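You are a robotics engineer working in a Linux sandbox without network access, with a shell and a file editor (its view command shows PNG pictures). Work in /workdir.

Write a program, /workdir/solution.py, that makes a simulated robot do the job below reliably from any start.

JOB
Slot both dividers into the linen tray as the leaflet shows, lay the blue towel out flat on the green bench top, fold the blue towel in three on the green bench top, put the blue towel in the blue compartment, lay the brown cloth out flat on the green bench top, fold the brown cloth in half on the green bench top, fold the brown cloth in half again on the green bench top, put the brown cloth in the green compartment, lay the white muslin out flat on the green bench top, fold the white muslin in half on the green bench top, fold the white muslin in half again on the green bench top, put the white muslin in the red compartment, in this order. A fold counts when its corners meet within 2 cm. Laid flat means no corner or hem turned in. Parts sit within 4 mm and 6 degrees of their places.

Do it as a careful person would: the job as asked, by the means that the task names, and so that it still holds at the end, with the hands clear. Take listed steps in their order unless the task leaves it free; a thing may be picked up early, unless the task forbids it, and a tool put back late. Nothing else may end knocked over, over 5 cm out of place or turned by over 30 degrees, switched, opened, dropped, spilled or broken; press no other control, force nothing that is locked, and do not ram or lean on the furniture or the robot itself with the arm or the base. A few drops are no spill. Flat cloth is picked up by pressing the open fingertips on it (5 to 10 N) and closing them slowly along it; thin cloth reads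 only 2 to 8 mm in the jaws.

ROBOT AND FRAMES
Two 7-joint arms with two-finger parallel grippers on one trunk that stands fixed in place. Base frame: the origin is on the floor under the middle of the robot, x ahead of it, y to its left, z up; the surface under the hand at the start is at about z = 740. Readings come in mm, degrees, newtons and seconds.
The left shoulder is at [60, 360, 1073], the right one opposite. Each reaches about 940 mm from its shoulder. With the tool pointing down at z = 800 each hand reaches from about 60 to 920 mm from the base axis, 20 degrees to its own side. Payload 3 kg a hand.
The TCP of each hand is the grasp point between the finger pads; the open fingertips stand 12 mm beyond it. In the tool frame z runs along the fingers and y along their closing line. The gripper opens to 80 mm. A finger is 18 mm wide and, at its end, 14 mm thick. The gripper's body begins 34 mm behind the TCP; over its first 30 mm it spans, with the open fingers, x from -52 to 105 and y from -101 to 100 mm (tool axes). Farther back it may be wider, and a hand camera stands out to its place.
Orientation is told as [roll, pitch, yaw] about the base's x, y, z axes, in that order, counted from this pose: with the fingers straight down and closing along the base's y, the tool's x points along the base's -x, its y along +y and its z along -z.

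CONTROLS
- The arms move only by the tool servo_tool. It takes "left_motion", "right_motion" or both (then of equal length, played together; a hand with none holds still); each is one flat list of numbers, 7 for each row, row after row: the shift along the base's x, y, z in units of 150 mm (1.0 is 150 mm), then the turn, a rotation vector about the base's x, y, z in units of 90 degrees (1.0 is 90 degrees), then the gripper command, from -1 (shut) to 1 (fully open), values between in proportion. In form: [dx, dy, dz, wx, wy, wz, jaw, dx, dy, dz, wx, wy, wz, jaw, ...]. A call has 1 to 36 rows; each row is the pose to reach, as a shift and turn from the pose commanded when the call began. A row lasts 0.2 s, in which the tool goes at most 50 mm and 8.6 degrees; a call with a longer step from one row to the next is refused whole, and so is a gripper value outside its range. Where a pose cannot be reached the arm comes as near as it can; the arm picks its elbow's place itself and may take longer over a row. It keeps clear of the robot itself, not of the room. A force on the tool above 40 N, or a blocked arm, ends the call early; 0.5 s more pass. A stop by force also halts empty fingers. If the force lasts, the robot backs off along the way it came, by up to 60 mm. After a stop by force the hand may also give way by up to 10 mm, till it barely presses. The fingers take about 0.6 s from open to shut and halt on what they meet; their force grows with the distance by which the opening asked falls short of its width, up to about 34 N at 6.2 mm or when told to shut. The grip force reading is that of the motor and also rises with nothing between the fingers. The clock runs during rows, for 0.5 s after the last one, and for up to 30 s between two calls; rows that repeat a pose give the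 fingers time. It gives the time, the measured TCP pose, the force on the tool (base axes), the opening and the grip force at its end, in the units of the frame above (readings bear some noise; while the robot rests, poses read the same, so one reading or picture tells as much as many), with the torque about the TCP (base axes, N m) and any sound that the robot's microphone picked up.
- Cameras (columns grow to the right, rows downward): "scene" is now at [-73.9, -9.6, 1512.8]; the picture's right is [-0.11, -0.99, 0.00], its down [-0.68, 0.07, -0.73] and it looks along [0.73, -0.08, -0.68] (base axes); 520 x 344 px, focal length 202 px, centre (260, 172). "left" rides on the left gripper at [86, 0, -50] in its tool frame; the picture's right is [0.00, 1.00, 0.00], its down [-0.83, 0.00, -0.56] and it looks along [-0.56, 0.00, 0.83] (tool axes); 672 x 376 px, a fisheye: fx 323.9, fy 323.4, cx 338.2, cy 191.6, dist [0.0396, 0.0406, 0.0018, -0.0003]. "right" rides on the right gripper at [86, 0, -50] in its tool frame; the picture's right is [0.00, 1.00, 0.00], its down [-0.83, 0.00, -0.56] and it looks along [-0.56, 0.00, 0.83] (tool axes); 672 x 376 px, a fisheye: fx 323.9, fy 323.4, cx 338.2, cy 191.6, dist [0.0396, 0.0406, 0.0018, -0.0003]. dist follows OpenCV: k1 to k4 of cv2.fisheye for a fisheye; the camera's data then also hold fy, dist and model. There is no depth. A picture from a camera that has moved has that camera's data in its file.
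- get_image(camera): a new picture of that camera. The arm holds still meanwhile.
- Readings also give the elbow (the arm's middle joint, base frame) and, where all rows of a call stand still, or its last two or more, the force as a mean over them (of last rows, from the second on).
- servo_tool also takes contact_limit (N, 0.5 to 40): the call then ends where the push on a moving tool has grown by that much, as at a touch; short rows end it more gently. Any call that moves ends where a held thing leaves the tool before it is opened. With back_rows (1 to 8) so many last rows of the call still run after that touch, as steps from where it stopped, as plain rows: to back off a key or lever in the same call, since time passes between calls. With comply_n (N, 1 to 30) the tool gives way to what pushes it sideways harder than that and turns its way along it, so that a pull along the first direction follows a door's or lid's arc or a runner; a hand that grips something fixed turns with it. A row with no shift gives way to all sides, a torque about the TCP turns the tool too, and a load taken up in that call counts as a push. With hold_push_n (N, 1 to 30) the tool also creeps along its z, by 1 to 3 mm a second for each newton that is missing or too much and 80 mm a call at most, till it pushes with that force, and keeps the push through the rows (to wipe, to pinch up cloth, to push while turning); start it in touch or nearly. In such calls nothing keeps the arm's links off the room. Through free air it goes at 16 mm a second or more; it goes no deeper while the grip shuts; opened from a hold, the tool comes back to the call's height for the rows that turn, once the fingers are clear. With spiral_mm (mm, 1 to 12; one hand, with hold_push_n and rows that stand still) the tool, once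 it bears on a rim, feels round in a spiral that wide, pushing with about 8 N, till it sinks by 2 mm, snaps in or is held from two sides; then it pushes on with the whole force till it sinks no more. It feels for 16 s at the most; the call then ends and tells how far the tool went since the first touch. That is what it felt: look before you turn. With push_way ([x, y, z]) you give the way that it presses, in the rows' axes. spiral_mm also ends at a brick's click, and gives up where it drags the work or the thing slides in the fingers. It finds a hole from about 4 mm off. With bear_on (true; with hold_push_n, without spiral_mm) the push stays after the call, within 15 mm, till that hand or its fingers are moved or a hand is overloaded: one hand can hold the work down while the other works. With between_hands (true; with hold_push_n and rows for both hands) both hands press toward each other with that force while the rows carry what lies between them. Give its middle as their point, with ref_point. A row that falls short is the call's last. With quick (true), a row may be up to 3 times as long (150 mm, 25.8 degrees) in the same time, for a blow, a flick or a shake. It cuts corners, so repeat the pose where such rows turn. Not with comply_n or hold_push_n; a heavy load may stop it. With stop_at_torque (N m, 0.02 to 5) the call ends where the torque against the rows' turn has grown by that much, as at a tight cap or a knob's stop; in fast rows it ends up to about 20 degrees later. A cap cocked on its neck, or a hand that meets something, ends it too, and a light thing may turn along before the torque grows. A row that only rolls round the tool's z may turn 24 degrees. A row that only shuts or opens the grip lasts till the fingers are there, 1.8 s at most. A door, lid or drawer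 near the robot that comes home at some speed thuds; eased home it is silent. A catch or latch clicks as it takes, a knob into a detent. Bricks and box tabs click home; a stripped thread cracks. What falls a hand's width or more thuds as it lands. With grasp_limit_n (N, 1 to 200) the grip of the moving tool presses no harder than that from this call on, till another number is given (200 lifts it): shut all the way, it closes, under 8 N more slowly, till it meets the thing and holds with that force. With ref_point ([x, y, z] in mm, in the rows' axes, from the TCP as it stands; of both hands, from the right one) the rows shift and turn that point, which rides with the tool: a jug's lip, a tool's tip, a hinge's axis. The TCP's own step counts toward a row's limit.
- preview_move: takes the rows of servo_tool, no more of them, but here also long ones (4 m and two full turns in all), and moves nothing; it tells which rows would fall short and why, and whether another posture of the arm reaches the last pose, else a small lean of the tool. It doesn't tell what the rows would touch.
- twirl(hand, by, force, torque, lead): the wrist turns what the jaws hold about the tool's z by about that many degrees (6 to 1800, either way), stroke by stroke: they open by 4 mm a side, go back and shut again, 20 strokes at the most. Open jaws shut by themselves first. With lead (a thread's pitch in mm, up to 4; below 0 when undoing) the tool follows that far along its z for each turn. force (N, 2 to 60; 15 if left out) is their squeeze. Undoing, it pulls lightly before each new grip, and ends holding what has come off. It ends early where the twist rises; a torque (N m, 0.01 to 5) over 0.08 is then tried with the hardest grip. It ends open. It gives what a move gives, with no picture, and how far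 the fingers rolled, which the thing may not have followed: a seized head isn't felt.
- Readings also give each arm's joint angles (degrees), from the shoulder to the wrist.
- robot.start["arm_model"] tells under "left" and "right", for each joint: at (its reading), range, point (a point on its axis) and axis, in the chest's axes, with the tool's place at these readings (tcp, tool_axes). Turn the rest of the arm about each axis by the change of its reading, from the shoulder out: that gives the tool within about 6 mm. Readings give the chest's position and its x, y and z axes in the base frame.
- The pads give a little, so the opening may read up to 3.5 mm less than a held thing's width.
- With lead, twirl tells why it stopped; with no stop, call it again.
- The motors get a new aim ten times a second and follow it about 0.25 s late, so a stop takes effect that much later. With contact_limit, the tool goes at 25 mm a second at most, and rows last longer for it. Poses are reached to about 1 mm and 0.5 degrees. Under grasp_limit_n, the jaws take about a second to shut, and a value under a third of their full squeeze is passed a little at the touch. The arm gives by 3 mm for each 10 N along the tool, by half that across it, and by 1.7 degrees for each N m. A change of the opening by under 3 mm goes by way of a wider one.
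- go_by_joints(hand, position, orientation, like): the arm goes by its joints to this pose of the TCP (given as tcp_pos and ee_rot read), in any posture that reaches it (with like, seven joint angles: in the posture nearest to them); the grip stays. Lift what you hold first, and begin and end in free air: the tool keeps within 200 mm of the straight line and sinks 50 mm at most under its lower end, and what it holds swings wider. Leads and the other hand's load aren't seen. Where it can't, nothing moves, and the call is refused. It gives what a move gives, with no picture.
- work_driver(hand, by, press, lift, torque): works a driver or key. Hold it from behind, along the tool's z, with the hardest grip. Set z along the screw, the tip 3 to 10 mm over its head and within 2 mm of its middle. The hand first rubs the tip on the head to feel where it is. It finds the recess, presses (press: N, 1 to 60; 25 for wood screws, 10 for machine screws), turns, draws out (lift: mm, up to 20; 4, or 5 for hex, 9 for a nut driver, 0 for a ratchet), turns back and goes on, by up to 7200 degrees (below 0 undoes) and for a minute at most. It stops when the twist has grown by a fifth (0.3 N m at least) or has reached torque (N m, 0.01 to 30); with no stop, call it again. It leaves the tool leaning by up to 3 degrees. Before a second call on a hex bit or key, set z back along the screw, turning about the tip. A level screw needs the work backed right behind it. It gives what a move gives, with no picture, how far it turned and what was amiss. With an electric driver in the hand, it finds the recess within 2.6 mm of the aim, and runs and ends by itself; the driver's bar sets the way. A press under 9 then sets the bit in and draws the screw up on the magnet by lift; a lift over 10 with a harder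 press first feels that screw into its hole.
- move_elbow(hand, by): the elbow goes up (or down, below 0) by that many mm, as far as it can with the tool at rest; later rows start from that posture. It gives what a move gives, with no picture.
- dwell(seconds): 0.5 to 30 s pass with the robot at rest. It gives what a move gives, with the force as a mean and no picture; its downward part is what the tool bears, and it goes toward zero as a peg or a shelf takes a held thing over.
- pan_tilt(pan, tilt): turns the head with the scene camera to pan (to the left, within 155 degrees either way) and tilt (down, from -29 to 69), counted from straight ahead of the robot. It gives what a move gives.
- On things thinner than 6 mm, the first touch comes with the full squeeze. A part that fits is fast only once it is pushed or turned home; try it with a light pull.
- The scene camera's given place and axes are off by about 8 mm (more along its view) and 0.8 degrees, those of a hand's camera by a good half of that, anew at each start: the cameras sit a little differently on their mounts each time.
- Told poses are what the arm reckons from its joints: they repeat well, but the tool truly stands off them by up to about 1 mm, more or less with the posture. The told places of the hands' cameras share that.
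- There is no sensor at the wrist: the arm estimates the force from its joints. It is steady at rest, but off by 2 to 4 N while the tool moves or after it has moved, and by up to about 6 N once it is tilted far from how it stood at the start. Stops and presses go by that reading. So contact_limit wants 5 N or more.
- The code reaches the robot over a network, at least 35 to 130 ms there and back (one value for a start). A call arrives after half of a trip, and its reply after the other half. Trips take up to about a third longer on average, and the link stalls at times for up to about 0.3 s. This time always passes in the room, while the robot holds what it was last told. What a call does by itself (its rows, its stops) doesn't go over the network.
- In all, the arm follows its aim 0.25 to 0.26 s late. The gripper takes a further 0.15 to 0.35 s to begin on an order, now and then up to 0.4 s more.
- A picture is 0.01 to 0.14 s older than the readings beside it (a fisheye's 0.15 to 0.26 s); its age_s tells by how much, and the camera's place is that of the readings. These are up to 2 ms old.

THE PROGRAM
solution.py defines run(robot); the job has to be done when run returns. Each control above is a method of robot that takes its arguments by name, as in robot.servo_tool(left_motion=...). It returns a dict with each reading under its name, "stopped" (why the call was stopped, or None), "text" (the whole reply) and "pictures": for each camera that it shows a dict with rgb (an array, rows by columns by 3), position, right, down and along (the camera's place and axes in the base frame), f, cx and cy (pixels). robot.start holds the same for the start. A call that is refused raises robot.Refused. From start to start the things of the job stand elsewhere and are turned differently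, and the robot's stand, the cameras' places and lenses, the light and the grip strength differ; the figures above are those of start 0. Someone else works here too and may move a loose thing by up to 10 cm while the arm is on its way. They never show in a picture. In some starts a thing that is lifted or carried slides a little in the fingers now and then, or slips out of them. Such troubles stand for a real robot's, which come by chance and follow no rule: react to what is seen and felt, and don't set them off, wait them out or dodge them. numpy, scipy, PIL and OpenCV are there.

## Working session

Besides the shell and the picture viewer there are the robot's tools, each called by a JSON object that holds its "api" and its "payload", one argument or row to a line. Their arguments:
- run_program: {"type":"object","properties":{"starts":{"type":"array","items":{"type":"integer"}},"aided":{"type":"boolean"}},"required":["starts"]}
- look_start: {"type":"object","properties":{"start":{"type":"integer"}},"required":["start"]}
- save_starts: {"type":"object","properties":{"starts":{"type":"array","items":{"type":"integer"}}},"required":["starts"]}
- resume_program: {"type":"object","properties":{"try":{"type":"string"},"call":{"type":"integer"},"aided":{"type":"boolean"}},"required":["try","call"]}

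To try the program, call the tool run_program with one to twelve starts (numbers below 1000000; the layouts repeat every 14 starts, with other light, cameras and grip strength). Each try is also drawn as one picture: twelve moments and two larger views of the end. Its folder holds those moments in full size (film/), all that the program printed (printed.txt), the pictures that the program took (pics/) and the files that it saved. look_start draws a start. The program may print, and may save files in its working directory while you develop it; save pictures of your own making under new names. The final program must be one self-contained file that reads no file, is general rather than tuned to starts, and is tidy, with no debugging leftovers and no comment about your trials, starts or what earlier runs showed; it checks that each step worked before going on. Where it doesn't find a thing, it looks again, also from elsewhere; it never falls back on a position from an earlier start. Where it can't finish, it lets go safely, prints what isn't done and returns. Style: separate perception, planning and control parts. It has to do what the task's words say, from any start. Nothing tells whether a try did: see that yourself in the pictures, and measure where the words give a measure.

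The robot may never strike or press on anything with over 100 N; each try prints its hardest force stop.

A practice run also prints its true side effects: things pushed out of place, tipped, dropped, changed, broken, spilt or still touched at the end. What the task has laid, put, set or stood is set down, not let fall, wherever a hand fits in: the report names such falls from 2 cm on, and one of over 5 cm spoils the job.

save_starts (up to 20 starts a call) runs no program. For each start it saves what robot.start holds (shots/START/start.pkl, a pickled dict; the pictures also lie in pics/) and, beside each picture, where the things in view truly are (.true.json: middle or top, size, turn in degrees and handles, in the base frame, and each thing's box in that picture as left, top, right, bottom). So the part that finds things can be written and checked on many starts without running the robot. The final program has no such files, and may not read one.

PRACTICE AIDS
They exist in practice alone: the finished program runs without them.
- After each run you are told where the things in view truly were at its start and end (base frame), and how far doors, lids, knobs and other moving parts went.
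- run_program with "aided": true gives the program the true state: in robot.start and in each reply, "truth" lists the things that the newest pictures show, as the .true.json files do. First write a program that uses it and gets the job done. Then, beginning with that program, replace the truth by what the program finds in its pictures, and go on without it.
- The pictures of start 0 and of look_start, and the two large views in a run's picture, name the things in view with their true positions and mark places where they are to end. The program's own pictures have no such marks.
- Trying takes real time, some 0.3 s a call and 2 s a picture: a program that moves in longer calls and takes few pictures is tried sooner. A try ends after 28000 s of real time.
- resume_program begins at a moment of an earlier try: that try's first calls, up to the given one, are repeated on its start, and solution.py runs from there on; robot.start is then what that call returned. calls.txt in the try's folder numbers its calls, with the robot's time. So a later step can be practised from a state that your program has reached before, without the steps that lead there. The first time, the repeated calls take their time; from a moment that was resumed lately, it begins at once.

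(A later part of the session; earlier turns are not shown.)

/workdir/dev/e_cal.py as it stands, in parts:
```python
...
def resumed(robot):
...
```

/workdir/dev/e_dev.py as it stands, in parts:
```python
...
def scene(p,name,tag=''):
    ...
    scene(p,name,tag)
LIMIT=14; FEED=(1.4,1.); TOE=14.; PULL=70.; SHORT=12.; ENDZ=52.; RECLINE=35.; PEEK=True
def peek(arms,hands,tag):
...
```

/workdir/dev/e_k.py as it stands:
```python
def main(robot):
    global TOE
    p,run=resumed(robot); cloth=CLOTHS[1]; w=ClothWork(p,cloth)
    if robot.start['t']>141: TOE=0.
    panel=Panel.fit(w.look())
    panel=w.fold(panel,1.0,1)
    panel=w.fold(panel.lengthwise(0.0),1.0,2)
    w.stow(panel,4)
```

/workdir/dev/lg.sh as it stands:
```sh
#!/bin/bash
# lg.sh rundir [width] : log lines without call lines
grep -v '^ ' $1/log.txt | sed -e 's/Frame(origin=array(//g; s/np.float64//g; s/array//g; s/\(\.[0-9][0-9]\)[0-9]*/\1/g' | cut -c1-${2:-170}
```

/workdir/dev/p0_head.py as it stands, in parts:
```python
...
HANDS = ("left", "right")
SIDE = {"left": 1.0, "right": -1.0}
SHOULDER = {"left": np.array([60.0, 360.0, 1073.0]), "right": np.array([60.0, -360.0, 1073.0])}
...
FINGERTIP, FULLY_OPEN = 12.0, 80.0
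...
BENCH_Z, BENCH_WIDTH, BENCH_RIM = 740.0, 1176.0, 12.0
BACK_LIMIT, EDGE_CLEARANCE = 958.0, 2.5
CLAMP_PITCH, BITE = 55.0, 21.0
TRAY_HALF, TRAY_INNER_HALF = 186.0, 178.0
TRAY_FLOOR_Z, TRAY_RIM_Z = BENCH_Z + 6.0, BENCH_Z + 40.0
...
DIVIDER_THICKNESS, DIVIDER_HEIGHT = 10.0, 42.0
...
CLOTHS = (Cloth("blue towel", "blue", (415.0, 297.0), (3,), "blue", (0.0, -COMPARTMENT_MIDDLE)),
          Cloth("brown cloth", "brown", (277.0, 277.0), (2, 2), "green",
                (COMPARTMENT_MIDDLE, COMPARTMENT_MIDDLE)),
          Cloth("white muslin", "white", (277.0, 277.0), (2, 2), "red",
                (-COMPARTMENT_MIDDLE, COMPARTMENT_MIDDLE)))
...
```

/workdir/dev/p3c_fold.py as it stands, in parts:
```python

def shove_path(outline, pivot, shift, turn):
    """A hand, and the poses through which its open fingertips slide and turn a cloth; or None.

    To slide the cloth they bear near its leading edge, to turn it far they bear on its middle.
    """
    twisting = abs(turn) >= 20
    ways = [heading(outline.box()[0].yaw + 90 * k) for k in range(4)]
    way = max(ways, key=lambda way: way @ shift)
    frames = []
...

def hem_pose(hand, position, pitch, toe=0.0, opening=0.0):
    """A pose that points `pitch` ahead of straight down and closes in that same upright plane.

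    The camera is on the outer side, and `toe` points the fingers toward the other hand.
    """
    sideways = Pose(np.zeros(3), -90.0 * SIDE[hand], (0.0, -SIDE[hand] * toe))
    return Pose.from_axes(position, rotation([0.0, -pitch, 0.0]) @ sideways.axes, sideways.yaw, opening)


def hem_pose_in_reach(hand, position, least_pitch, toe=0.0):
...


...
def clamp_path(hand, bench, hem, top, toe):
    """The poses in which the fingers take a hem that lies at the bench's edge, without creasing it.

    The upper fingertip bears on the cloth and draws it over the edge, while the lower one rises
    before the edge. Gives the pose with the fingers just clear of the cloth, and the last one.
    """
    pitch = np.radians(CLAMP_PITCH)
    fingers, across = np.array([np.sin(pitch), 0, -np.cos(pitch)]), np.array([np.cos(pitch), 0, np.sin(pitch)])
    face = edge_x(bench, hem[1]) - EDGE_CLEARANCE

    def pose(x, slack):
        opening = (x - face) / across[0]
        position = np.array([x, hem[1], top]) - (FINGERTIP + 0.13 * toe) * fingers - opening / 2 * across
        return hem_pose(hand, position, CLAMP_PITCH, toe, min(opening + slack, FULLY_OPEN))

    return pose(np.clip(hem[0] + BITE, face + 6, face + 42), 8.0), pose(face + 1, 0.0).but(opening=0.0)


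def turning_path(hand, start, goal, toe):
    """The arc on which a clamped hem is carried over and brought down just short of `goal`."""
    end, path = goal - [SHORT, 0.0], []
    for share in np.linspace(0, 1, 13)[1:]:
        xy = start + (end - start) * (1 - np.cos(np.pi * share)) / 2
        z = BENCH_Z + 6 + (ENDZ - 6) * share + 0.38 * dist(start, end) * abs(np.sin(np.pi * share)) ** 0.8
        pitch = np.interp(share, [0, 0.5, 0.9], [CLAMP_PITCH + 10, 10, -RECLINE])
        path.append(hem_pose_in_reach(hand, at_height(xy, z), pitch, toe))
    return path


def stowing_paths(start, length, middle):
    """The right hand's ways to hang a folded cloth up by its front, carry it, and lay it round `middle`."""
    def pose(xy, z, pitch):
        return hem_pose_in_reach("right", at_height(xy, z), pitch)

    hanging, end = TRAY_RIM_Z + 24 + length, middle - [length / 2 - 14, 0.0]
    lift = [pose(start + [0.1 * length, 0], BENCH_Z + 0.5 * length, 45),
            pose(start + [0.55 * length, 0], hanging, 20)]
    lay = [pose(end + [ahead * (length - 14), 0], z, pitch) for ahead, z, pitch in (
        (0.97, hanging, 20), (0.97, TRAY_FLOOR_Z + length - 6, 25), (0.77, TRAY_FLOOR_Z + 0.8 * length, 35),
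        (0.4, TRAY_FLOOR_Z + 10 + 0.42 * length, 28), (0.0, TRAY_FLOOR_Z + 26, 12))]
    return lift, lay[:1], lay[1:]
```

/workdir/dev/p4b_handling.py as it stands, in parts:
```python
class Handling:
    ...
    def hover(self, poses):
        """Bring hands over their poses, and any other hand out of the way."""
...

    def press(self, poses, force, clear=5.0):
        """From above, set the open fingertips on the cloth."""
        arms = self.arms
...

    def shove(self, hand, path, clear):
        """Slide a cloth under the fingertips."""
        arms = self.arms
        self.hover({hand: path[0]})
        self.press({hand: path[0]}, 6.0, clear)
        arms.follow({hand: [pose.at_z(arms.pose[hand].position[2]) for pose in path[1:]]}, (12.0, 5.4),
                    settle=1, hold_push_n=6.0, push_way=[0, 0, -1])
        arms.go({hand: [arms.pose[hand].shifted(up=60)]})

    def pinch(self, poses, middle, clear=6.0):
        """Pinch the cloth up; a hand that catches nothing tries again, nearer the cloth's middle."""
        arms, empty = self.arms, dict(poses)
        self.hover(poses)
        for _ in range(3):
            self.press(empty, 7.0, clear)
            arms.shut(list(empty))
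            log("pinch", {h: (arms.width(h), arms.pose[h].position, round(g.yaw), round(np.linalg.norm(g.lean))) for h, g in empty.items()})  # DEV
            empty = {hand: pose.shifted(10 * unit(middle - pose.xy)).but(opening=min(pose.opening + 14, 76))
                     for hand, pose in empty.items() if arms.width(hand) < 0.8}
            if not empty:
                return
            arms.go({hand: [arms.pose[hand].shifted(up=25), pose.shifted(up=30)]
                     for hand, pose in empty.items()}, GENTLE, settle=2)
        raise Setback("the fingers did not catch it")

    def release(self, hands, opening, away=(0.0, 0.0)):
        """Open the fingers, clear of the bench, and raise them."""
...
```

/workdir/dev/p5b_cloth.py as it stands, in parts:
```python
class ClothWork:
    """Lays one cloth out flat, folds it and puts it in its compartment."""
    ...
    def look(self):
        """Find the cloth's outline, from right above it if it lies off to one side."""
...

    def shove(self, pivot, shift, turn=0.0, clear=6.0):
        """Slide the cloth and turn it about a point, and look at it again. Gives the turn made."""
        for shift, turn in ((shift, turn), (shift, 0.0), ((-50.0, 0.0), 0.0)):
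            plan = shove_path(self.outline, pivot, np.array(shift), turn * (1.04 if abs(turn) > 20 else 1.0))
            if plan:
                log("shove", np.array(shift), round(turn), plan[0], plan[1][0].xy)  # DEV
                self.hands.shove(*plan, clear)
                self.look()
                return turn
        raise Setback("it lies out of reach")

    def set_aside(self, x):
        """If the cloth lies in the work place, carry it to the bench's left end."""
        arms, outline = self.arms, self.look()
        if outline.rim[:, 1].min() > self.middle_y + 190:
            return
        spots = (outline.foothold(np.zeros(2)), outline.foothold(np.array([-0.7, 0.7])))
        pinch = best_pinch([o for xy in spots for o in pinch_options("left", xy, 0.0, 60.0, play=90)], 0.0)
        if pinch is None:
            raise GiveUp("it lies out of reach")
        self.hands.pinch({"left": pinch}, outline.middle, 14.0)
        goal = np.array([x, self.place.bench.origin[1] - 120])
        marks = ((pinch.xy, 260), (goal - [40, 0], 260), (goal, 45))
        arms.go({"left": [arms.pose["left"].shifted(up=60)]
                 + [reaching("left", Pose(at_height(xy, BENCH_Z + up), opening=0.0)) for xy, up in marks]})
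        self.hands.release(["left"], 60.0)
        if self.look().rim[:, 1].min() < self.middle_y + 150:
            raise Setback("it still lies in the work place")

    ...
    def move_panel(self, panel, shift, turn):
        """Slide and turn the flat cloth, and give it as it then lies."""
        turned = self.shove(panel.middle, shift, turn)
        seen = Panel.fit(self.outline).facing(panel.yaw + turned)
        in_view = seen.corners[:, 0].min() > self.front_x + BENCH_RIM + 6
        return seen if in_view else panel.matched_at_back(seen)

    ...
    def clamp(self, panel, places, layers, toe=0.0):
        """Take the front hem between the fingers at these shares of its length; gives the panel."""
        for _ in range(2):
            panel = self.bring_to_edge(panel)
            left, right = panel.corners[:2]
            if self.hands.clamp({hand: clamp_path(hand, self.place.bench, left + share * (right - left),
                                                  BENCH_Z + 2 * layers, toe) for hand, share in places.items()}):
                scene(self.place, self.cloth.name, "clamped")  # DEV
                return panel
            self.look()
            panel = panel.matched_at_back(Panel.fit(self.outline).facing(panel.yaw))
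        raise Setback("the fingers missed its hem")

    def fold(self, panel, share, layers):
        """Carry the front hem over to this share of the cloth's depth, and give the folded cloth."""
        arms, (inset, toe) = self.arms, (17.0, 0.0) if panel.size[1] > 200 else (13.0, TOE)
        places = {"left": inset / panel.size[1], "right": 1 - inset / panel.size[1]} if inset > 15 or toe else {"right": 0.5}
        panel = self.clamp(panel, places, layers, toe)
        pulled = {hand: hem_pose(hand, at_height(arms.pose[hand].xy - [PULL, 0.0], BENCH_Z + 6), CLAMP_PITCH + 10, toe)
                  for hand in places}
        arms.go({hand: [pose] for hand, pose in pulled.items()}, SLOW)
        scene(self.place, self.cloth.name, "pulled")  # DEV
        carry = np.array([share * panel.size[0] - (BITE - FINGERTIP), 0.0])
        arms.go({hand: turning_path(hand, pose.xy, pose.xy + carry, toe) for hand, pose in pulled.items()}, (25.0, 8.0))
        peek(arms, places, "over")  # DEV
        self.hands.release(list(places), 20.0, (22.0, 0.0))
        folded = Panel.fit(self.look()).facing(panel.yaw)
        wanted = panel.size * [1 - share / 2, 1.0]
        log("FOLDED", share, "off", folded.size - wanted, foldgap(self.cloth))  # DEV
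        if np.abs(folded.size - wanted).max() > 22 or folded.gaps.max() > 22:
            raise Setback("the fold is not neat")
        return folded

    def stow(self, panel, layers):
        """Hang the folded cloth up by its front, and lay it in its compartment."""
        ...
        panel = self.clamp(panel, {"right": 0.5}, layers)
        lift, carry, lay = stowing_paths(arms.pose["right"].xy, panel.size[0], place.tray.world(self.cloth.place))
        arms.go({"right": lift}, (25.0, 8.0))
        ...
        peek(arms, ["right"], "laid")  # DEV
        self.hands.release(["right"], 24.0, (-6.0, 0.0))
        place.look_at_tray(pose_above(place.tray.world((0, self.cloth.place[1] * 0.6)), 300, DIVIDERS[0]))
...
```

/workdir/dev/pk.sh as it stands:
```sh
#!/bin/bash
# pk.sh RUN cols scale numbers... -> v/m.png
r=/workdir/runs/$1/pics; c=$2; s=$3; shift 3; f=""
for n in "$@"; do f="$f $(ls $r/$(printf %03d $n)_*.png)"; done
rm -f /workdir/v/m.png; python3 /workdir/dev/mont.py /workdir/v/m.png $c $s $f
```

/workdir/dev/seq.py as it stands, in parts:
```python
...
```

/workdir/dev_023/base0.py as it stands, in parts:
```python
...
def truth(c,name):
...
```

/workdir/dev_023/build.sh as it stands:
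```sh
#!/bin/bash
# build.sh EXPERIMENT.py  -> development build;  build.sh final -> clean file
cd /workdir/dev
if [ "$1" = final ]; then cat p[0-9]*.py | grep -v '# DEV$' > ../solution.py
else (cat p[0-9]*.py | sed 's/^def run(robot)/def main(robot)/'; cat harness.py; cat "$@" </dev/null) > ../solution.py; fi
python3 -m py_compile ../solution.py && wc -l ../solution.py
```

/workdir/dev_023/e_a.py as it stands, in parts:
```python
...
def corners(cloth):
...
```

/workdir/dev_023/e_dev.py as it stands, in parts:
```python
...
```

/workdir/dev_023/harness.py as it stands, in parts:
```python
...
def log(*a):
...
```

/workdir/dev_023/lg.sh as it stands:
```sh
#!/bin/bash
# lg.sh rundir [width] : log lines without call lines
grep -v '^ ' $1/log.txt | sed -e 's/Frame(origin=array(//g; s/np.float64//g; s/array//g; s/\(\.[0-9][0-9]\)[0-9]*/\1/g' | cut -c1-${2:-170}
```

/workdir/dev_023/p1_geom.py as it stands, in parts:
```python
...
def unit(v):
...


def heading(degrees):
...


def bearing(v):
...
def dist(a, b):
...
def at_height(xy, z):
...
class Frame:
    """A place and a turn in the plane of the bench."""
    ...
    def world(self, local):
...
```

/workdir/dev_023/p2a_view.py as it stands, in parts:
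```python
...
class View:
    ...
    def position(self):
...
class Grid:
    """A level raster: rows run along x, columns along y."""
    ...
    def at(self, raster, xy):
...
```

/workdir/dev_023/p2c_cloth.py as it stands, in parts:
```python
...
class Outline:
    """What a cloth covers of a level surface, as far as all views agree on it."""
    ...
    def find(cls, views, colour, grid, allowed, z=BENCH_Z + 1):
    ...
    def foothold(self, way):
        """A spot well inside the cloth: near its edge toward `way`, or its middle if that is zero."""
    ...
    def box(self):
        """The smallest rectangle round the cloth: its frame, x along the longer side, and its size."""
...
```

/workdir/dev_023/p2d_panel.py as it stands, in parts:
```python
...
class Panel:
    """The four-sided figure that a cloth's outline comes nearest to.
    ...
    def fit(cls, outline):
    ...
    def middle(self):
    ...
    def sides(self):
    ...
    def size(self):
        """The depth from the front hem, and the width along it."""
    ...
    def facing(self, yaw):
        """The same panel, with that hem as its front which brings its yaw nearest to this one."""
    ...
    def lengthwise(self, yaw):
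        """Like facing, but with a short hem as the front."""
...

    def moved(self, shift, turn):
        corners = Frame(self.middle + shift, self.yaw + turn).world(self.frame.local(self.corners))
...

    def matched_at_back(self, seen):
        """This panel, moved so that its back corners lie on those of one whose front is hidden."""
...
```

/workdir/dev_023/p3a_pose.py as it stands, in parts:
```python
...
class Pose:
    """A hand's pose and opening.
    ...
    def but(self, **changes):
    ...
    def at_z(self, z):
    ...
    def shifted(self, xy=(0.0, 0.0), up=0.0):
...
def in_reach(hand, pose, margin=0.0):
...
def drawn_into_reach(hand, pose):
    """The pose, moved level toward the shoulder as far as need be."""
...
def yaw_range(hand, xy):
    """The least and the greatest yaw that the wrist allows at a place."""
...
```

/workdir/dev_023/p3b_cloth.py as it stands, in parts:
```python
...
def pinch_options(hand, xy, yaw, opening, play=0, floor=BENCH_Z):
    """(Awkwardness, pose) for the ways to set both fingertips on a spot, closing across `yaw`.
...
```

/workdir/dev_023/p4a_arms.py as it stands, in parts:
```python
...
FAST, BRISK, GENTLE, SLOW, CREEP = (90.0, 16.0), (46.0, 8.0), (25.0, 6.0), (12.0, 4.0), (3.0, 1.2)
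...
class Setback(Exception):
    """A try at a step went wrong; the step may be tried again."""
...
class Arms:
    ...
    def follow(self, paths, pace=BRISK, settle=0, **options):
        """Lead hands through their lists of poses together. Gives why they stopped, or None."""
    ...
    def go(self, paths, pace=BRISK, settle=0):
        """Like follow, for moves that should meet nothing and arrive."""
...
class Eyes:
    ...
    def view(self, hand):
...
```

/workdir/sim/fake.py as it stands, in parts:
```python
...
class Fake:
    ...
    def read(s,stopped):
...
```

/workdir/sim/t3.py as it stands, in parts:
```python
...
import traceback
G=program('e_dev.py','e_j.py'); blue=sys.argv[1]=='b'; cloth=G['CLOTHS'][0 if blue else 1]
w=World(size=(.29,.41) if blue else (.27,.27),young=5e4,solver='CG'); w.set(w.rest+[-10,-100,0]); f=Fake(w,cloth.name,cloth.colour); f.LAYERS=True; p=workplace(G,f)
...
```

View /workdir/v/m.png

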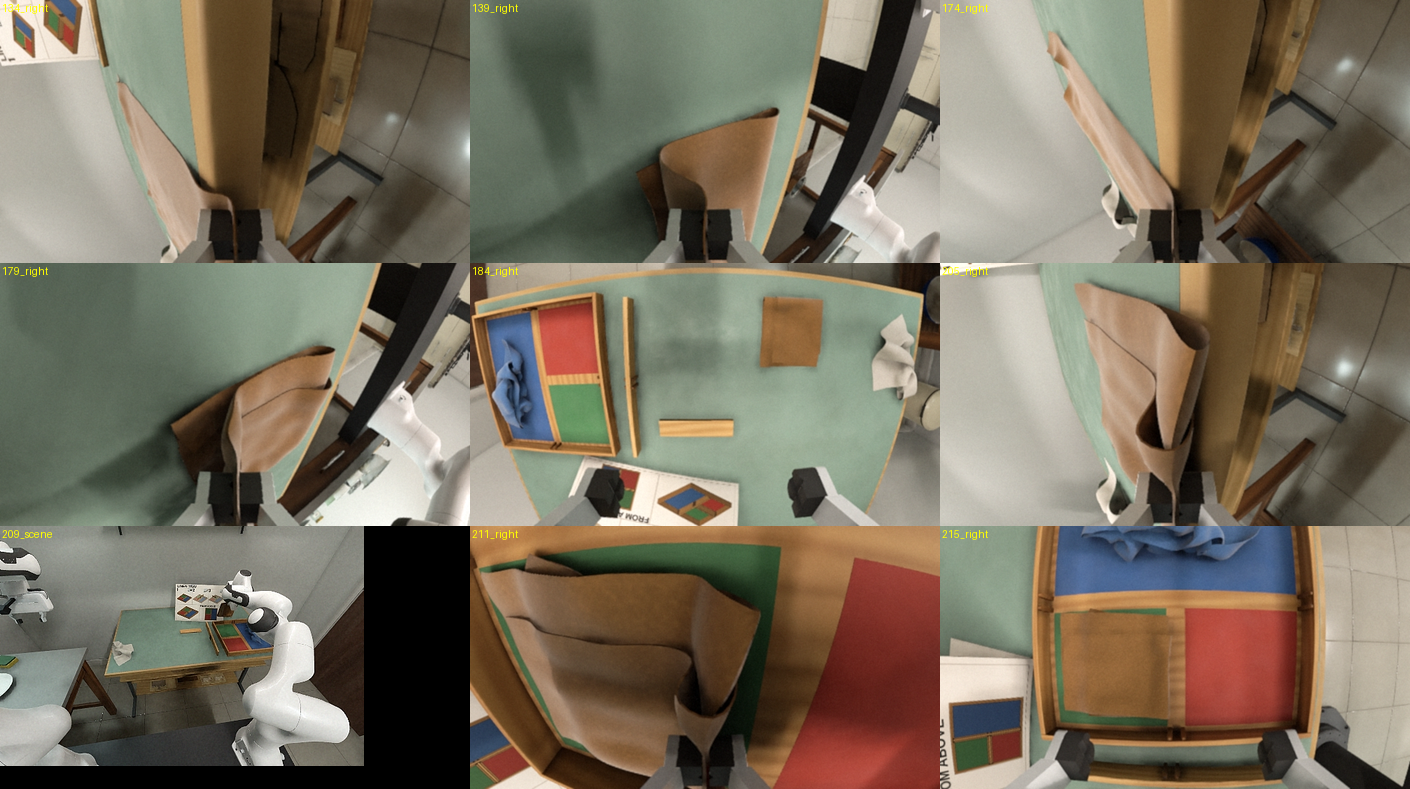

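```bash
cd /workdir; python3 dev/seq.py v/m.png 170 1.1 '026_start6' '027_start6'
```

```text
(no output)
```

View /workdir/v/m.png

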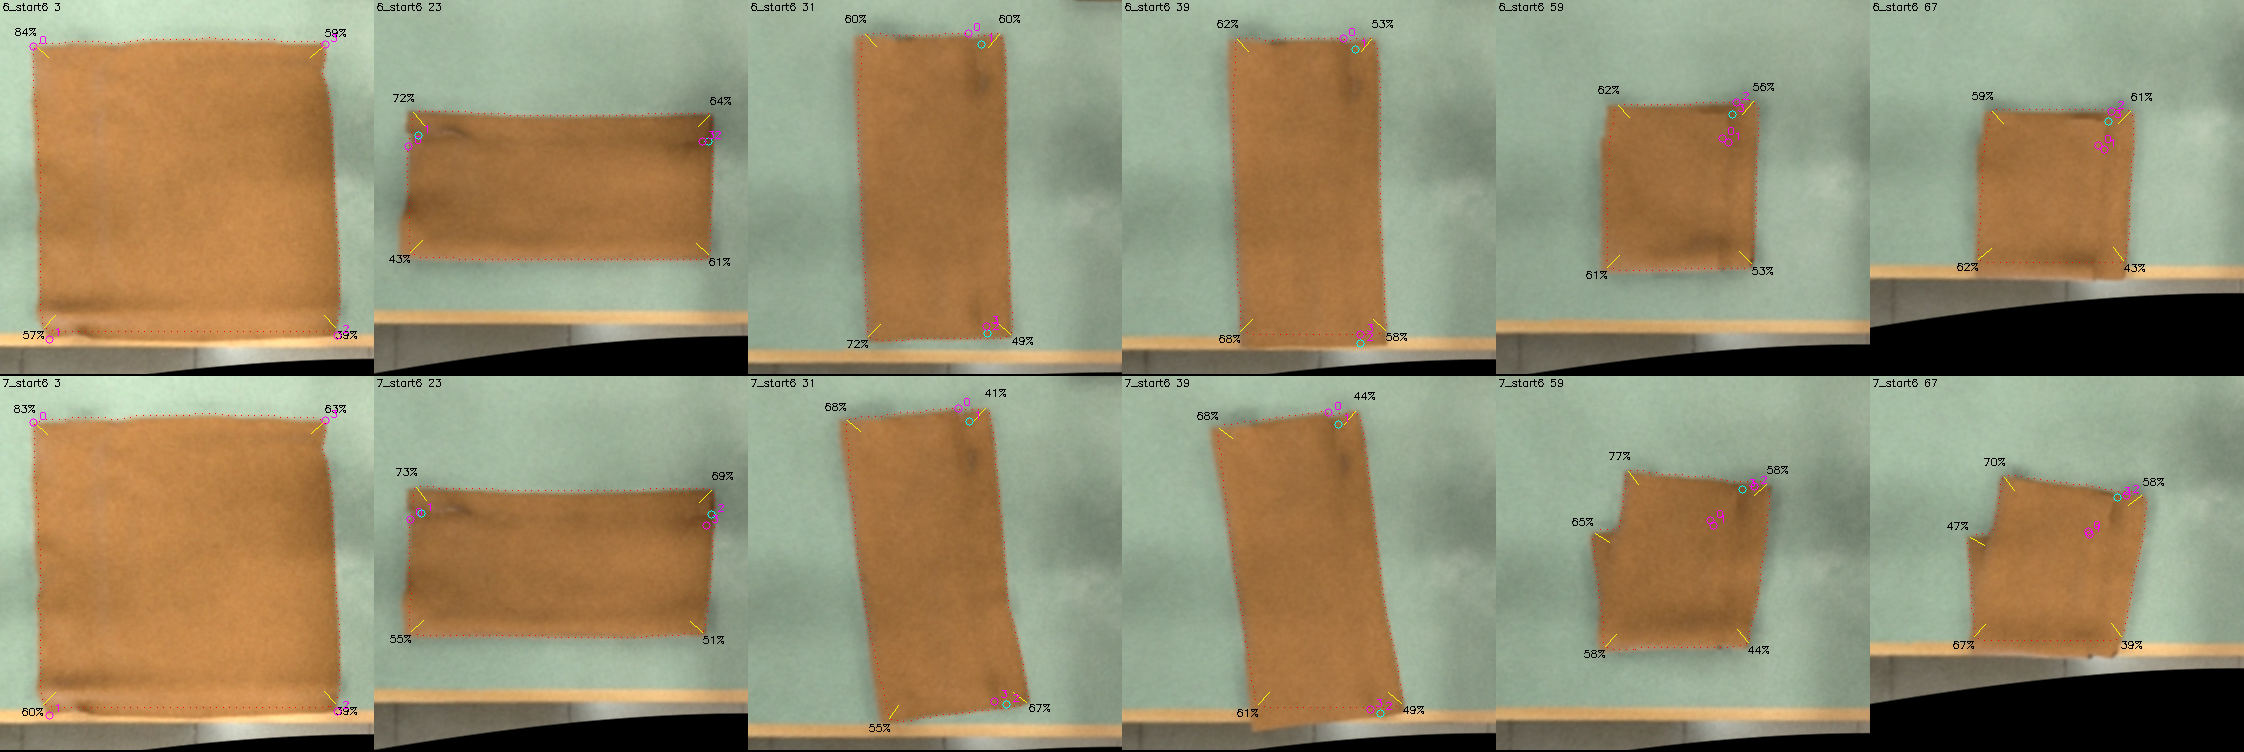

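```bash
cd /workdir/dev
python3 - <<'E'
s=open('p3c_fold.py').read()
i=s.index('def turning_path('); j=s.index('def stowing_paths(')
s=s[:i]+'''def raising_path(hand, start, carry, toe):
    """The first half of the low arc on which a clamped hem is carried over the cloth."""
    marks = ((0.03, 28, 58), (0.12, 52, 42), (0.28, 70, 18), (0.48, 76, -4))
    return [hem_pose_in_reach(hand, at_height(start + [share * carry, 0.0], BENCH_Z + up), pitch, toe)
            for share, up, pitch in marks]


def lowering_path(hand, goal, toe):
    """The second half: it ends where the hem, once let go, falls on `goal`."""
    marks = ((70, 66, -20), (42, 52, -RECLINE), (SHORT, ENDZ, -RECLINE))
    return [hem_pose_in_reach(hand, at_height(goal - [short, 0.0], BENCH_Z + up), pitch, toe)
            for short, up, pitch in marks]


'''+s[j:]
s=s.replace("pose(face + 1, 0.0).but(opening=0.0)","pose(face, 0.0).shifted((-0.5, 0.0), up=1.0)")
open('p3c_fold.py','w').write(s)
s=open('p2d_panel.py').read()
s+='''

def find_back_edge(views, colour, expected, width):
    """The middle of a cloth's far edge, as seen over it while its front is held up; or None."""
    grid = Grid(expected[0] - 60, expected[0] + 40, expected[1] - width / 2 - 40, expected[1] + width / 2 + 40, 2.0)
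    outline = Outline.find(views, colour, grid, True)
    if outline is None:
        return None
    x, y = np.moveaxis(grid.xy, -1, 0)
    far = np.percentile(np.where(outline.mask, x, 0.0).max(axis=0)[outline.mask.any(axis=0)], 40) + 1
    band = y[outline.mask & (np.abs(x - far + 22) < 10)]
    if far > x.max() - 3 or len(band) == 0 or abs(np.ptp(band) - width) > 25:
        return None
    return np.array([far, band.mean()])
'''
open('p2d_panel.py','w').write(s)
s=open('p5b_cloth.py').read()
i=s.index('    def fold('); j=s.index('        folded = Panel.fit')
s=s[:i]+'''    def fold(self, panel, share, layers):
        """Carry the front hem over to this share of the cloth's depth, and give the folded cloth."""
        arms, (inset, toe) = self.arms, (17.0, 0.0) if panel.size[1] > 200 else (14.0, TOE)
        panel = self.clamp(panel, {"left": inset / panel.size[1], "right": 1 - inset / panel.size[1]}, layers, toe)
        depth, width = panel.size
        hem = {hand: arms.pose[hand].xy - [PULL, 0.0] for hand in HANDS}
        arms.go({hand: [hem_pose(hand, at_height(xy, BENCH_Z + 8), CLAMP_PITCH + 10, toe)]
                 for hand, xy in hem.items()}, SLOW)
        scene(self.place, self.cloth.name, "pulled")  # DEV
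        arms.go({hand: raising_path(hand, xy, share * depth, toe) for hand, xy in hem.items()}, (25.0, 8.0), 1)
        front = (hem["left"] + hem["right"]) / 2
        expected = front + [depth + FINGERTIP - BITE, 0.0]
        back = find_back_edge([self.place.eyes.view(hand) for hand in HANDS], self.cloth.colour, expected, width)
        log("back", expected, back, truth(self.cloth.name))  # DEV
        back = expected if back is None else back
        goal = back + (1 - share) * (front - back)
        arms.go({hand: lowering_path(hand, goal + [0.0, xy[1] - front[1]], toe) for hand, xy in hem.items()},
                (20.0, 8.0))
        peek(arms, HANDS, "over")  # DEV
        self.hands.release(HANDS, 44.0)
'''+s[j:]
open('p5b_cloth.py','w').write(s)
s=open('e_dev.py').read()
s=s.replace("LIMIT=14; FEED=(1.4,1.); TOE=14.; PULL=70.; SHORT=12.; ENDZ=52.; RECLINE=35.;","LIMIT=10; FEED=(1.4,1.); TOE=14.; PULL=60.; SHORT=28.; ENDZ=40.; RECLINE=28.;")
open('e_dev.py','w').write(s)
E
sed -i '/TOE=0\./d' e_k.py; cd ..; dev/build.sh e_dev.py e_cal.py e_k.py
```

```text
1890 ../solution.py
```

{"api": "resume_program", "payload": {
  "try": "025_start6",
  "call": 93,
  "aided": true
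}}

```text
start 6: the program ran to its end; ended at 268 s after 93 calls; force stops 0; side effects: none; picture: runs/028_start6/film.png
truly, at the start (base frame, mm): long divider middle [764.0, -382.0, 761.0], turned -92.0 degrees; short divider middle [856.0, -245.0, 761.0], turned 2.0 degrees; blue towel middle [674.0, -221.0, 760.0], its own corners [[748.0, -128.0, 741.0], [649.0, -179.0, 741.0], [621.0, -246.0, 788.0], [773.0, -281.0, 741.0]], 25% lying open; green bench top top [913.0, -245.0, 740.0], turned -90.0 degrees; blue compartment top [756.0, -716.0, 746.0], turned -90.0 degrees; brown cloth middle [731.0, 2.0, 755.0], its own corners [[795.0, 43.0, 741.0], [662.0, 82.0, 762.0], [634.0, 1.0, 741.0], [830.0, -86.0, 741.0]], 36% lying open; green compartment top [847.0, -533.0, 746.0], turned -90.0 degrees; white muslin middle [729.0, 286.0, 755.0], its own corners [[780.0, 300.0, 741.0], [715.0, 338.0, 741.0], [590.0, 276.0, 741.0], [794.0, 214.0, 741.0]], 31% lying open; red compartment top [664.0, -533.0, 746.0], turned -90.0 degrees
truly, at the end (base frame, mm): long divider middle [764.0, -382.0, 761.0], turned -92.0 degrees; short divider middle [880.0, -244.0, 745.0], turned -179.0 degrees; blue towel middle [782.0, -725.0, 775.0], its own corners [[815.0, -765.0, 747.0], [737.0, -737.0, 747.0], [640.0, -728.0, 762.0], [834.0, -786.0, 754.0]], 15% lying open; green bench top top [913.0, -245.0, 740.0], turned -90.0 degrees; blue compartment top [756.0, -717.0, 746.0], turned -90.0 degrees; brown cloth middle [845.0, -538.0, 753.0], its own corners [[913.0, -471.0, 749.0], [914.0, -476.0, 747.0], [900.0, -472.0, 747.0], [875.0, -482.0, 747.0]], 26% lying open; green compartment top [847.0, -534.0, 746.0], turned -90.0 degrees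; white muslin middle [729.0, 286.0, 755.0], its own corners [[780.0, 300.0, 741.0], [715.0, 338.0, 741.0], [590.0, 276.0, 741.0], [794.0, 214.0, 741.0]], 31% lying open; red compartment top [664.0, -534.0, 746.0], turned -90.0 degrees; linen tray middle [756.0, -625.0, 760.0], turned -90.0 degrees; tray leaflet middle [1101.0, -362.0, 873.0], turned -102.0 degrees; gift box left front ear middle [623.0, -409.0, 581.0], turned to -0.0 degrees (shut 90.0, open 0.0); side plate middle [440.0, 845.0, 830.0], turned 0.0 degrees; gift box left side middle [623.0, -307.0, 581.0], turned to 0.0 degrees (shut 90.0, open 0.0)
truly, parts that move: gift box left lid wing turns from 90 (shut) to 0 (open) degrees: 0 at the start, 0 to 0 on the way, 0 at the end; gift box left back ear turns from 90 (shut) to 0 (open) degrees: 0 at the start, 0 to 0 on the way, 0 at the end; gift box left side turns from 90 (shut) to 0 (open) degrees: 0 at the start, 0 to 0 on the way, 0 at the end; gift box left front ear turns from 90 (shut) to 0 (open) degrees: -0 at the start, -0 to -0 on the way, -0 at the end
```

```bash
cd /workdir; dev/lg.sh runs/028_start6 200 | grep -v "pressed\|half\|edge\|shove"
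```

```text
[  0     0s w    3] RESUMED 025_start6 142.1
[  3   143s w    6] LOOK brown area 0.93 [675.6 -35.9] yaw 0.0 [272.5 266.7 265.6 262.8] gaps [2.9 7.1 7.3 4.7] wavy 6 ([[802, 103, 741], [536, 89, 741], [539, -173, 741], [804, -162, 741]], 0.96, 751
[ 12   161s w   41] clamp {'left': (1.8, 15.2, ([516.8,  77.1, 749.6]), ([ 1.8,  3.5, 11.8])), 'right': (2.1, 32.4, ([ 515.9, -160.5,  749.5]), ([ 2.9, -1.2, 12.4]))}
[ 14   161s w   43] clamped ([[765, 102, 741], [502, 88, 764], [503, -173, 758], [765, -165, 741]], 0.95, 764.0)
[ 16   163s w   48] pulled ([[703, 102, 741], [438, 89, 756], [441, -174, 751], [702, -166, 741]], 0.95, 756.0)
[ 19   166s w   63] back [712.1 -41.7] [707.1 -30.8] ([[703, 102, 741], [591, 89, 833], [584, -173, 832], [703, -166, 741]], 0.6, 833.0)
[ 20   168s w   69] over {'left': (1.8, 14.5, ([679. ,  88.4, 780.7]), ([-0.8, -1.1,  2.4])), 'right': (1.8, 32.5, ([ 678.3, -149.6,  779.7]), ([-0.9,  4.8,  1.1]))}
[ 26   174s w   82] LOOK brown area 0.48 [645.7 -28.5] yaw 1.1 [276.5 135.5 272.5 133.1] gaps [6.5 4.1 6.1 5.4] wavy 3 ([[711, 104, 741], [709, 103, 742], [715, -163, 741], [702, -164, 741]], 0.49, 75
[ 26   174s w   82] FOLDED 1.0 off [2.  5.4] [2, 13, 266, 268, 267, 267]
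[ 34   188s w  104] LOOK brown area 0.47 [694.  -35.3] yaw -0.0 [128.2 273.3 131.  273.5] gaps [4.3 5.2 0.5 5.8] wavy 4 ([[559, 30, 741], [560, 28, 744], [825, 32, 741], [828, 19, 741]], 0.49, 759.0)
[ 42   198s w  120] LOOK brown area 0.46 [675.  -35.2] yaw 0.0 [134.4 263.4 128.9 263.3] gaps [2.7 4.2 0.7 5.2] wavy 2 ([[532, 32, 741], [533, 29, 742], [801, 30, 741], [803, 17, 741]], 0.49, 757.0)
[ 51   213s w  151] clamp {'left': (2.1, 31.9, ([515.7,  12.1, 752.1]), ([1. , 1.9, 0.6])), 'right': (2.1, 31.9, ([515.4, -88.5, 751.2]), ([4.2, 0. , 1.7]))}
[ 53   213s w  154] clamped ([[512, 30, 754], [509, 27, 757], [775, 30, 741], [777, 17, 741]], 0.49, 760.0)
[ 55   216s w  162] pulled ([[452, 30, 750], [448, 28, 752], [716, 31, 741], [718, 18, 741]], 0.49, 758.0)
[ 58   220s w  176] back [719.9 -38.2] [720.9 -25.3] ([[587, 30, 821], [588, 27, 823], [716, 31, 741], [718, 18, 741]], 0.32, 824.0)
[ 59   222s w  185] over {'left': (2.1, 32.3, ([693.1,  25.2, 780.2]), ([ 0.3, -0.6,  1.6])), 'right': (2.1, 32.6, ([692.8, -75.1, 780.2]), ([0.1, 4.8, 2.6]))}
[ 65   228s w  202] LOOK brown area 0.25 [654.8 -28.4] yaw -2.9 [132.8 139.7 144.  136.6] gaps [ 3.   3.5  3.9 10.6] wavy 3 ([[714, 43, 744], [716, 40, 742], [722, 31, 741], [723, 18, 741]], 0.26, 756
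[ 65   228s w  202] FOLDED 1.0 off [1.4 8.9] [4, 13, 11, 27, 15, 23]
[ 73   238s w  221] LOOK brown area 0.23 [606.5 -34.6] yaw 0.0 [136.2 127.9 141.3 125.5] gaps [2.3 2.9 3.8 9.4] wavy 3 ([[656, 39, 744], [659, 37, 742], [665, 28, 741], [667, 15, 741]], 0.26, 755.0)
[ 82   252s w  257] clamp {'right': (2.7, 31.9, ([516.8, -37.2, 756.6]), ([ 4.7, -1.6,  1. ]))}
[ 84   252s w  260] clamped ([[644, 31, 745], [647, 28, 742], [654, 19, 741], [655, 6, 741]], 0.26, 758.0)
[ 87   259s w  293] hanging ([[937, -474, 807], [927, -488, 797], [925, -484, 798], [912, -495, 798]], 0.07, 943.0)
[ 88   263s w  310] laid {'right': (2.7, 31.8, ([ 792.4, -531.9,  771.9]), ([0.3, 1.5, 1.1]))}
[ 93   268s w  323] tray [ 755.7, -624. ]), yaw=(-0.08)) {'centre': [756.0, -625.0, 760.0], 'yaw': -90.0, 'tilt': 0}
[ 93   268s w  323] STOWED ([[913, -471, 749], [914, -476, 747], [900, -472, 747], [875, -482, 747]], 0.26, 766.0) [ 847.3 -532.6] [5, 27, 15, 40, 13, 39]
[ 93   268s w  323] END
```

```bash
cd /workdir/dev
python3 - <<'E'
s=open('p3c_fold.py').read()
i=s.index('def shove_path('); j=s.index('def hem_pose(')
s=s[:i]+'''def slide_frames(outline, pivot, shift, turn):
    """The frames that a cloth passes through as it slides and turns, clear of what stands behind it."""
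    frames = []
    for share in np.linspace(0, 1, 7 if abs(turn) >= 20 else 2):
        frame = Frame(pivot + share * shift, share * turn)
        beyond = frame.world(outline.rim - pivot)[:, 0].max() - BACK_LIMIT
        frames.append(Frame(frame.origin - [max(beyond, 0.0) * (share > 0), 0.0], frame.yaw))
    return frames


def twist_paths(outline, pivot, shift, turn):
    """The poses through which two hands, far apart on an open cloth, turn it; or None."""
    frames, start = slide_frames(outline, pivot, shift, turn), 90.0 - turn / 2
    for radius, nearer in sorted(itertools.product((150, 135, 120, 105, 90), (0, 20, 40, 60)),
                                 key=lambda option: option[1] - option[0]):
        spots = {hand: outline.middle - [nearer, 0.0] + SIDE[hand] * radius * heading(start) for hand in HANDS}
        paths = {hand: [Pose(at_height(frame.world(spot - pivot), BENCH_Z + FINGERTIP),
                             start + frame.yaw - 90.0 - 90.0 * SIDE[hand], opening=24.0) for frame in frames]
                 for hand, spot in spots.items()}
        if (outline.grid.at(outline.depth, list(spots.values())).min() > 24
                and all(in_reach(hand, pose, 2.0) for hand in HANDS for pose in paths[hand])):
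            return paths
    return None


def shove_paths(outline, pivot, shift, turn):
    """The poses through which one hand's open fingertips slide and turn a cloth; or None.

    To slide the cloth they bear near its leading edge, to turn it far they bear on its middle.
    """
    twisting, frames = abs(turn) >= 20, slide_frames(outline, pivot, shift, turn)
    ways = [heading(outline.box()[0].yaw + 90 * k) for k in range(4)]
    way = max(ways, key=lambda way: way @ shift)
    spot = outline.foothold(0 * way if twisting else way)
    for nearer in np.arange(0.0, 200.0, 20.0):
        if outline.grid.at(outline.depth, [spot - [nearer, 0.0]])[0] < 12:
            return None
        places = [frame.world(spot - [nearer, 0.0] - pivot) for frame in frames]
        options = []
        for hand, line in itertools.product(HANDS, (0.0, 90.0) if twisting else (0.0,)):
            far = max(places, key=lambda xy: dist(xy, SHOULDER[hand][:2]))
            low, high = yaw_range(hand, places[-1])
            for cost, pose in pinch_options(hand, far, bearing(way) + line, 76.0):
                if low < pose.yaw + turn < high and cost < (0.01 if twisting else 1.2):
                    cost += abs(pose.yaw + turn / 2 + 30 * SIDE[hand]) / 400 - SIDE[hand] * far[1] / 500
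                    options.append((cost, {hand: [pose.shifted(xy - far).but(yaw=pose.yaw + frame.yaw)
                                                  for xy, frame in zip(places, frames)]}))
        if options:
            return min(options, key=lambda option: option[0])[1]
    return None


'''+s[j:]
i=s.index('def stowing_paths(')
s=s[:i]+'''def stowing_paths(start, length, tray, cloth):
    """The right hand's ways to hang a folded cloth up by its front, to carry it past its
    compartment, and to draw it in over the far wall, so that its layers trail evenly."""
    def pose(xy, z, pitch):
        return drawn_into_reach("right", hem_pose_in_reach("right", at_height(xy, z), pitch))

    wall = tray.world((TRAY_INNER_HALF if cloth.place[0] >= 0 else -DIVIDER_THICKNESS / 2, cloth.place[1]))
    room, top = 2 * dist(wall, tray.world(cloth.place)), TRAY_FLOOR_Z + DIVIDER_HEIGHT
    hanging, end = top + length + 26, min((room + length) / 2, room - 24)
    lift = [pose(start + [0.1 * length, 0], BENCH_Z + 0.5 * length, 45),
            pose(start + [0.55 * length, 0], hanging, 25)]
    lay = [pose(wall - [short, 0.0], z, pitch) for short, z, pitch in (
        (-12, hanging, 35), (-12, top + length - 32, 35), (0.25 * length, top + 0.72 * length - 22, 40),
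        (0.55 * length, top + 0.36 * length - 10, 32), (0.85 * length, top + 6, 16), (end, top - 15, 5))]
    return lift, lay[:1], lay[1:]
'''
open('p3c_fold.py','w').write(s)

s=open('p4b_handling.py').read()
i=s.index('    def shove('); j=s.index('    def pinch(')
s=s[:i]+'''    def shove(self, paths, clear):
        """Slide a cloth under the fingertips."""
        arms, starts = self.arms, {hand: path[0] for hand, path in paths.items()}
        self.hover(starts)
        self.press(starts, 6.0, clear)
        arms.follow({hand: [pose.at_z(arms.pose[hand].position[2]) for pose in path[1:]]
                     for hand, path in paths.items()}, (12.0, 5.4), settle=1, hold_push_n=6.0, push_way=[0, 0, -1])
        arms.go({hand: [arms.pose[hand].shifted(up=60)] for hand in paths})

'''+s[j:]
open('p4b_handling.py','w').write(s)

s=open('p2d_panel.py').read()
i=s.index('    def moved('); j=s.index('\n\ndef find_back_edge')
s=s[:i]+'''    def completed(self, whole):
        """This panel, whose front is hidden, with its sides drawn out to those of the whole one."""
        back = self.corners[[3, 2]]
        front = [b + length * unit(f - b) for f, b, length in zip(self.corners, back, whole.sides[[3, 1]])]
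        return replace(self, corners=np.vstack([front, self.corners[2:]]))
'''+s[j:]
open('p2d_panel.py','w').write(s)

s=open('p5b_cloth.py').read()
i=s.index('    def shove('); j=s.index('    def set_aside(')
s=s[:i]+'''    def shove(self, pivot, shift, turn=0.0, clear=6.0):
        """Slide the cloth and turn it about a point, and look at it again. Gives the turn made."""
        outline, shift, step = self.outline, np.array(shift), np.clip(turn, -95.0, 95.0)
        plans = [(twist_paths, shift, step)] if abs(turn) >= 20 and self.share > 0.55 else []
        plans += [(shove_paths, shift, turn * (1.04 if abs(turn) > 20 else 1.0)), (shove_paths, shift, 0.0),
                  (shove_paths, np.array([-50.0, 0.0]), 0.0)]
        for plan, shift, turn in plans:
            paths = plan(outline, pivot, shift, turn)
            if paths:
                log("shove", shift, round(turn), {h: p[0].xy for h, p in paths.items()})  # DEV
                self.hands.shove(paths, clear)
                self.look()
                return turn
        raise Setback("it lies out of reach")

'''+s[j:]
s=s.replace("return seen if in_view else panel.matched_at_back(seen)","return seen if in_view else seen.completed(panel)")
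s=s.replace("panel = panel.matched_at_back(Panel.fit(self.outline).facing(panel.yaw))","panel = Panel.fit(self.outline).facing(panel.yaw).completed(panel)")
s=s.replace("stowing_paths(arms.pose[\"right\"].xy, panel.size[0], place.tray.world(self.cloth.place))","stowing_paths(arms.pose[\"right\"].xy, panel.size[0], place.tray, self.cloth)")
s=s.replace("self.hands.release([\"right\"], 24.0, (-6.0, 0.0))","self.hands.release([\"right\"], 22.0, (-3.0, 0.0))")
open('p5b_cloth.py','w').write(s)
E
cat > e_k.py <<'E'
def main(robot):
    p,run=resumed(robot); cloth=CLOTHS[0]; w=ClothWork(p,cloth)
    panel=Panel.fit(w.look()).lengthwise(0.0)
    panel=w.fold(panel,0.655,1)
    panel=w.fold(panel,1.0,2)
    w.stow(panel.lengthwise(0.0),3)
E
cd ..; grep "LOOK\|FOLD" runs/015_start2/log.txt | cut -c1-200; sed -n '112,114p;122,124p;130,132p' runs/015_start2/calls.txt
```

```text
[ 74   130s w  359] LOOK brown area 0.37 box [789.5  77.9] -85 [217.2 192.5] ([[876, 143, 741], [755, 180, 768], [690, 69, 741], [893, -3, 742]], 0.38, 788.0)
[ 85   150s w  466] LOOK blue area 0.28 box [ 655.3 -189.4] -85 [240.7 207.6] ([[741, -86, 741], [646, -120, 741], [622, -197, 794], [769, -284, 741]], 0.28, 794.0)
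[ 99   175s w  639] LOOK blue area 0.55 box [866.4 -70.2] 63 [347.6 280.5] ([[907, 104, 747], [800, 79, 741], [664, -161, 741], [920, -264, 741]], 0.53, 787.0)
[113   200s w  780] LOOK blue area 0.98 box [692.2 -95.4] -89 [416.8 297.7] ([[826, 117, 741], [544, 99, 741], [554, -306, 744], [843, -299, 741]], 0.96, 753.0)
[123   214s w  821] LOOK blue area 1.00 box [745.4 -95.1] -88 [415.7 300.3] ([[876, 118, 741], [588, 95, 741], [606, -307, 743], [895, -298, 741]], 0.97, 750.0)
[131   224s w  857] LOOK blue area 0.99 box [ 704. -103.] -90 [415.3 297.3] ([[846, 105, 741], [559, 99, 741], [562, -310, 743], [850, -305, 741]], 0.97, 752.0)
    zfold(p,cloth.name,near_far(c,u,v,L,W/6,54),-v*(W*2/3-12),W/3,[15,0][var%2],[100,150][var//2]); o=look(p,cloth,'FOLD2')
112 200.2 s get_image
113 200.2 s get_image
114 203.2 s servo_tool
122 214.0 s get_image
123 214.0 s get_image
124 216.7 s servo_tool
130 224.3 s get_image
131 224.4 s get_image
132 228.5 s servo_tool
```

```bash
cd /workdir; python3 dev/mkcal.py 015_start2; dev/build.sh e_dev.py e_cal.py e_k.py
```

```text
1912 ../solution.py
```

{"api": "resume_program", "payload": {
  "try": "015_start2",
  "call": 131,
  "aided": true
}}

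```text
start 2: the program ran to its end; ended at 315 s after 73 calls; force stops 0; side effects: none; picture: runs/029_start2/film.png
truly, at the start (base frame, mm): long divider middle [787.0, -335.0, 761.0], turned -88.0 degrees; short divider middle [913.0, -191.0, 761.0], turned -23.0 degrees; blue towel middle [672.0, -175.0, 756.0], its own corners [[741.0, -86.0, 741.0], [646.0, -120.0, 741.0], [622.0, -197.0, 794.0], [769.0, -284.0, 741.0]], 28% lying open; green bench top top [913.0, -195.0, 740.0], turned -90.0 degrees; blue compartment top [756.0, -666.0, 746.0], turned -90.0 degrees; brown cloth middle [796.0, 91.0, 755.0], its own corners [[876.0, 143.0, 741.0], [755.0, 180.0, 768.0], [690.0, 69.0, 741.0], [893.0, -3.0, 742.0]], 38% lying open; green compartment top [847.0, -483.0, 746.0], turned -90.0 degrees; white muslin middle [714.0, 287.0, 755.0], its own corners [[792.0, 309.0, 741.0], [724.0, 347.0, 749.0], [572.0, 301.0, 741.0], [772.0, 172.0, 741.0]], 40% lying open; red compartment top [664.0, -483.0, 746.0], turned -90.0 degrees
truly, at the end (base frame, mm): long divider middle [772.0, -581.0, 767.0], turned -90.0 degrees; short divider middle [773.0, -490.0, 767.0], turned 0.0 degrees; blue towel middle [656.0, -33.0, 743.0], its own corners [[599.0, 129.0, 741.0], [588.0, -164.0, 745.0], [712.0, -197.0, 741.0], [738.0, 95.0, 741.0]], 37% lying open; green bench top top [913.0, -195.0, 740.0], turned -90.0 degrees; blue compartment top [772.0, -672.0, 746.0], turned -90.0 degrees; brown cloth middle [915.0, 287.0, 760.0], its own corners [[919.0, 349.0, 741.0], [847.0, 267.0, 744.0], [828.0, 243.0, 741.0], [895.0, 234.0, 740.0]], 19% lying open; green compartment top [864.0, -489.0, 746.0], turned -90.0 degrees; white muslin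 middle [714.0, 286.0, 755.0], its own corners [[792.0, 309.0, 741.0], [724.0, 347.0, 749.0], [572.0, 301.0, 741.0], [772.0, 172.0, 741.0]], 41% lying open; red compartment top [681.0, -489.0, 746.0], turned -90.0 degrees
truly, parts that move: gift box left front ear turns from 90 (shut) to 0 (open) degrees: -0 at the start, -0 to -0 on the way, -0 at the end; gift box left side turns from 90 (shut) to 0 (open) degrees: 0 at the start, 0 to 0 on the way, 0 at the end; gift box left back ear turns from 90 (shut) to 0 (open) degrees: 0 at the start, 0 to 0 on the way, 0 at the end; gift box left lid wing turns from 90 (shut) to 0 (open) degrees: 0 at the start, 0 to 0 on the way, 0 at the end; gift box back wall turns from 90 (shut) to 0 (open) degrees: -0 at the start, -0 to -0 on the way, -0 at the end; gift box front wall turns from 90 (shut) to 0 (open) degrees: -0 at the start, -0 to -0 on the way, -0 at the end
Traceback (most recent call last):
  File "solution.py", line 1868, in run
    try: main(Spy(robot))
         ~~~~^^^^^^^^^^^^
  File "solution.py", line 1911, in main
    panel=w.fold(panel,1.0,2)
  File "solution.py", line 1817, in fold
    raise Setback("the fold is not neat")
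<run_path>.Setback: the fold is not neat
```

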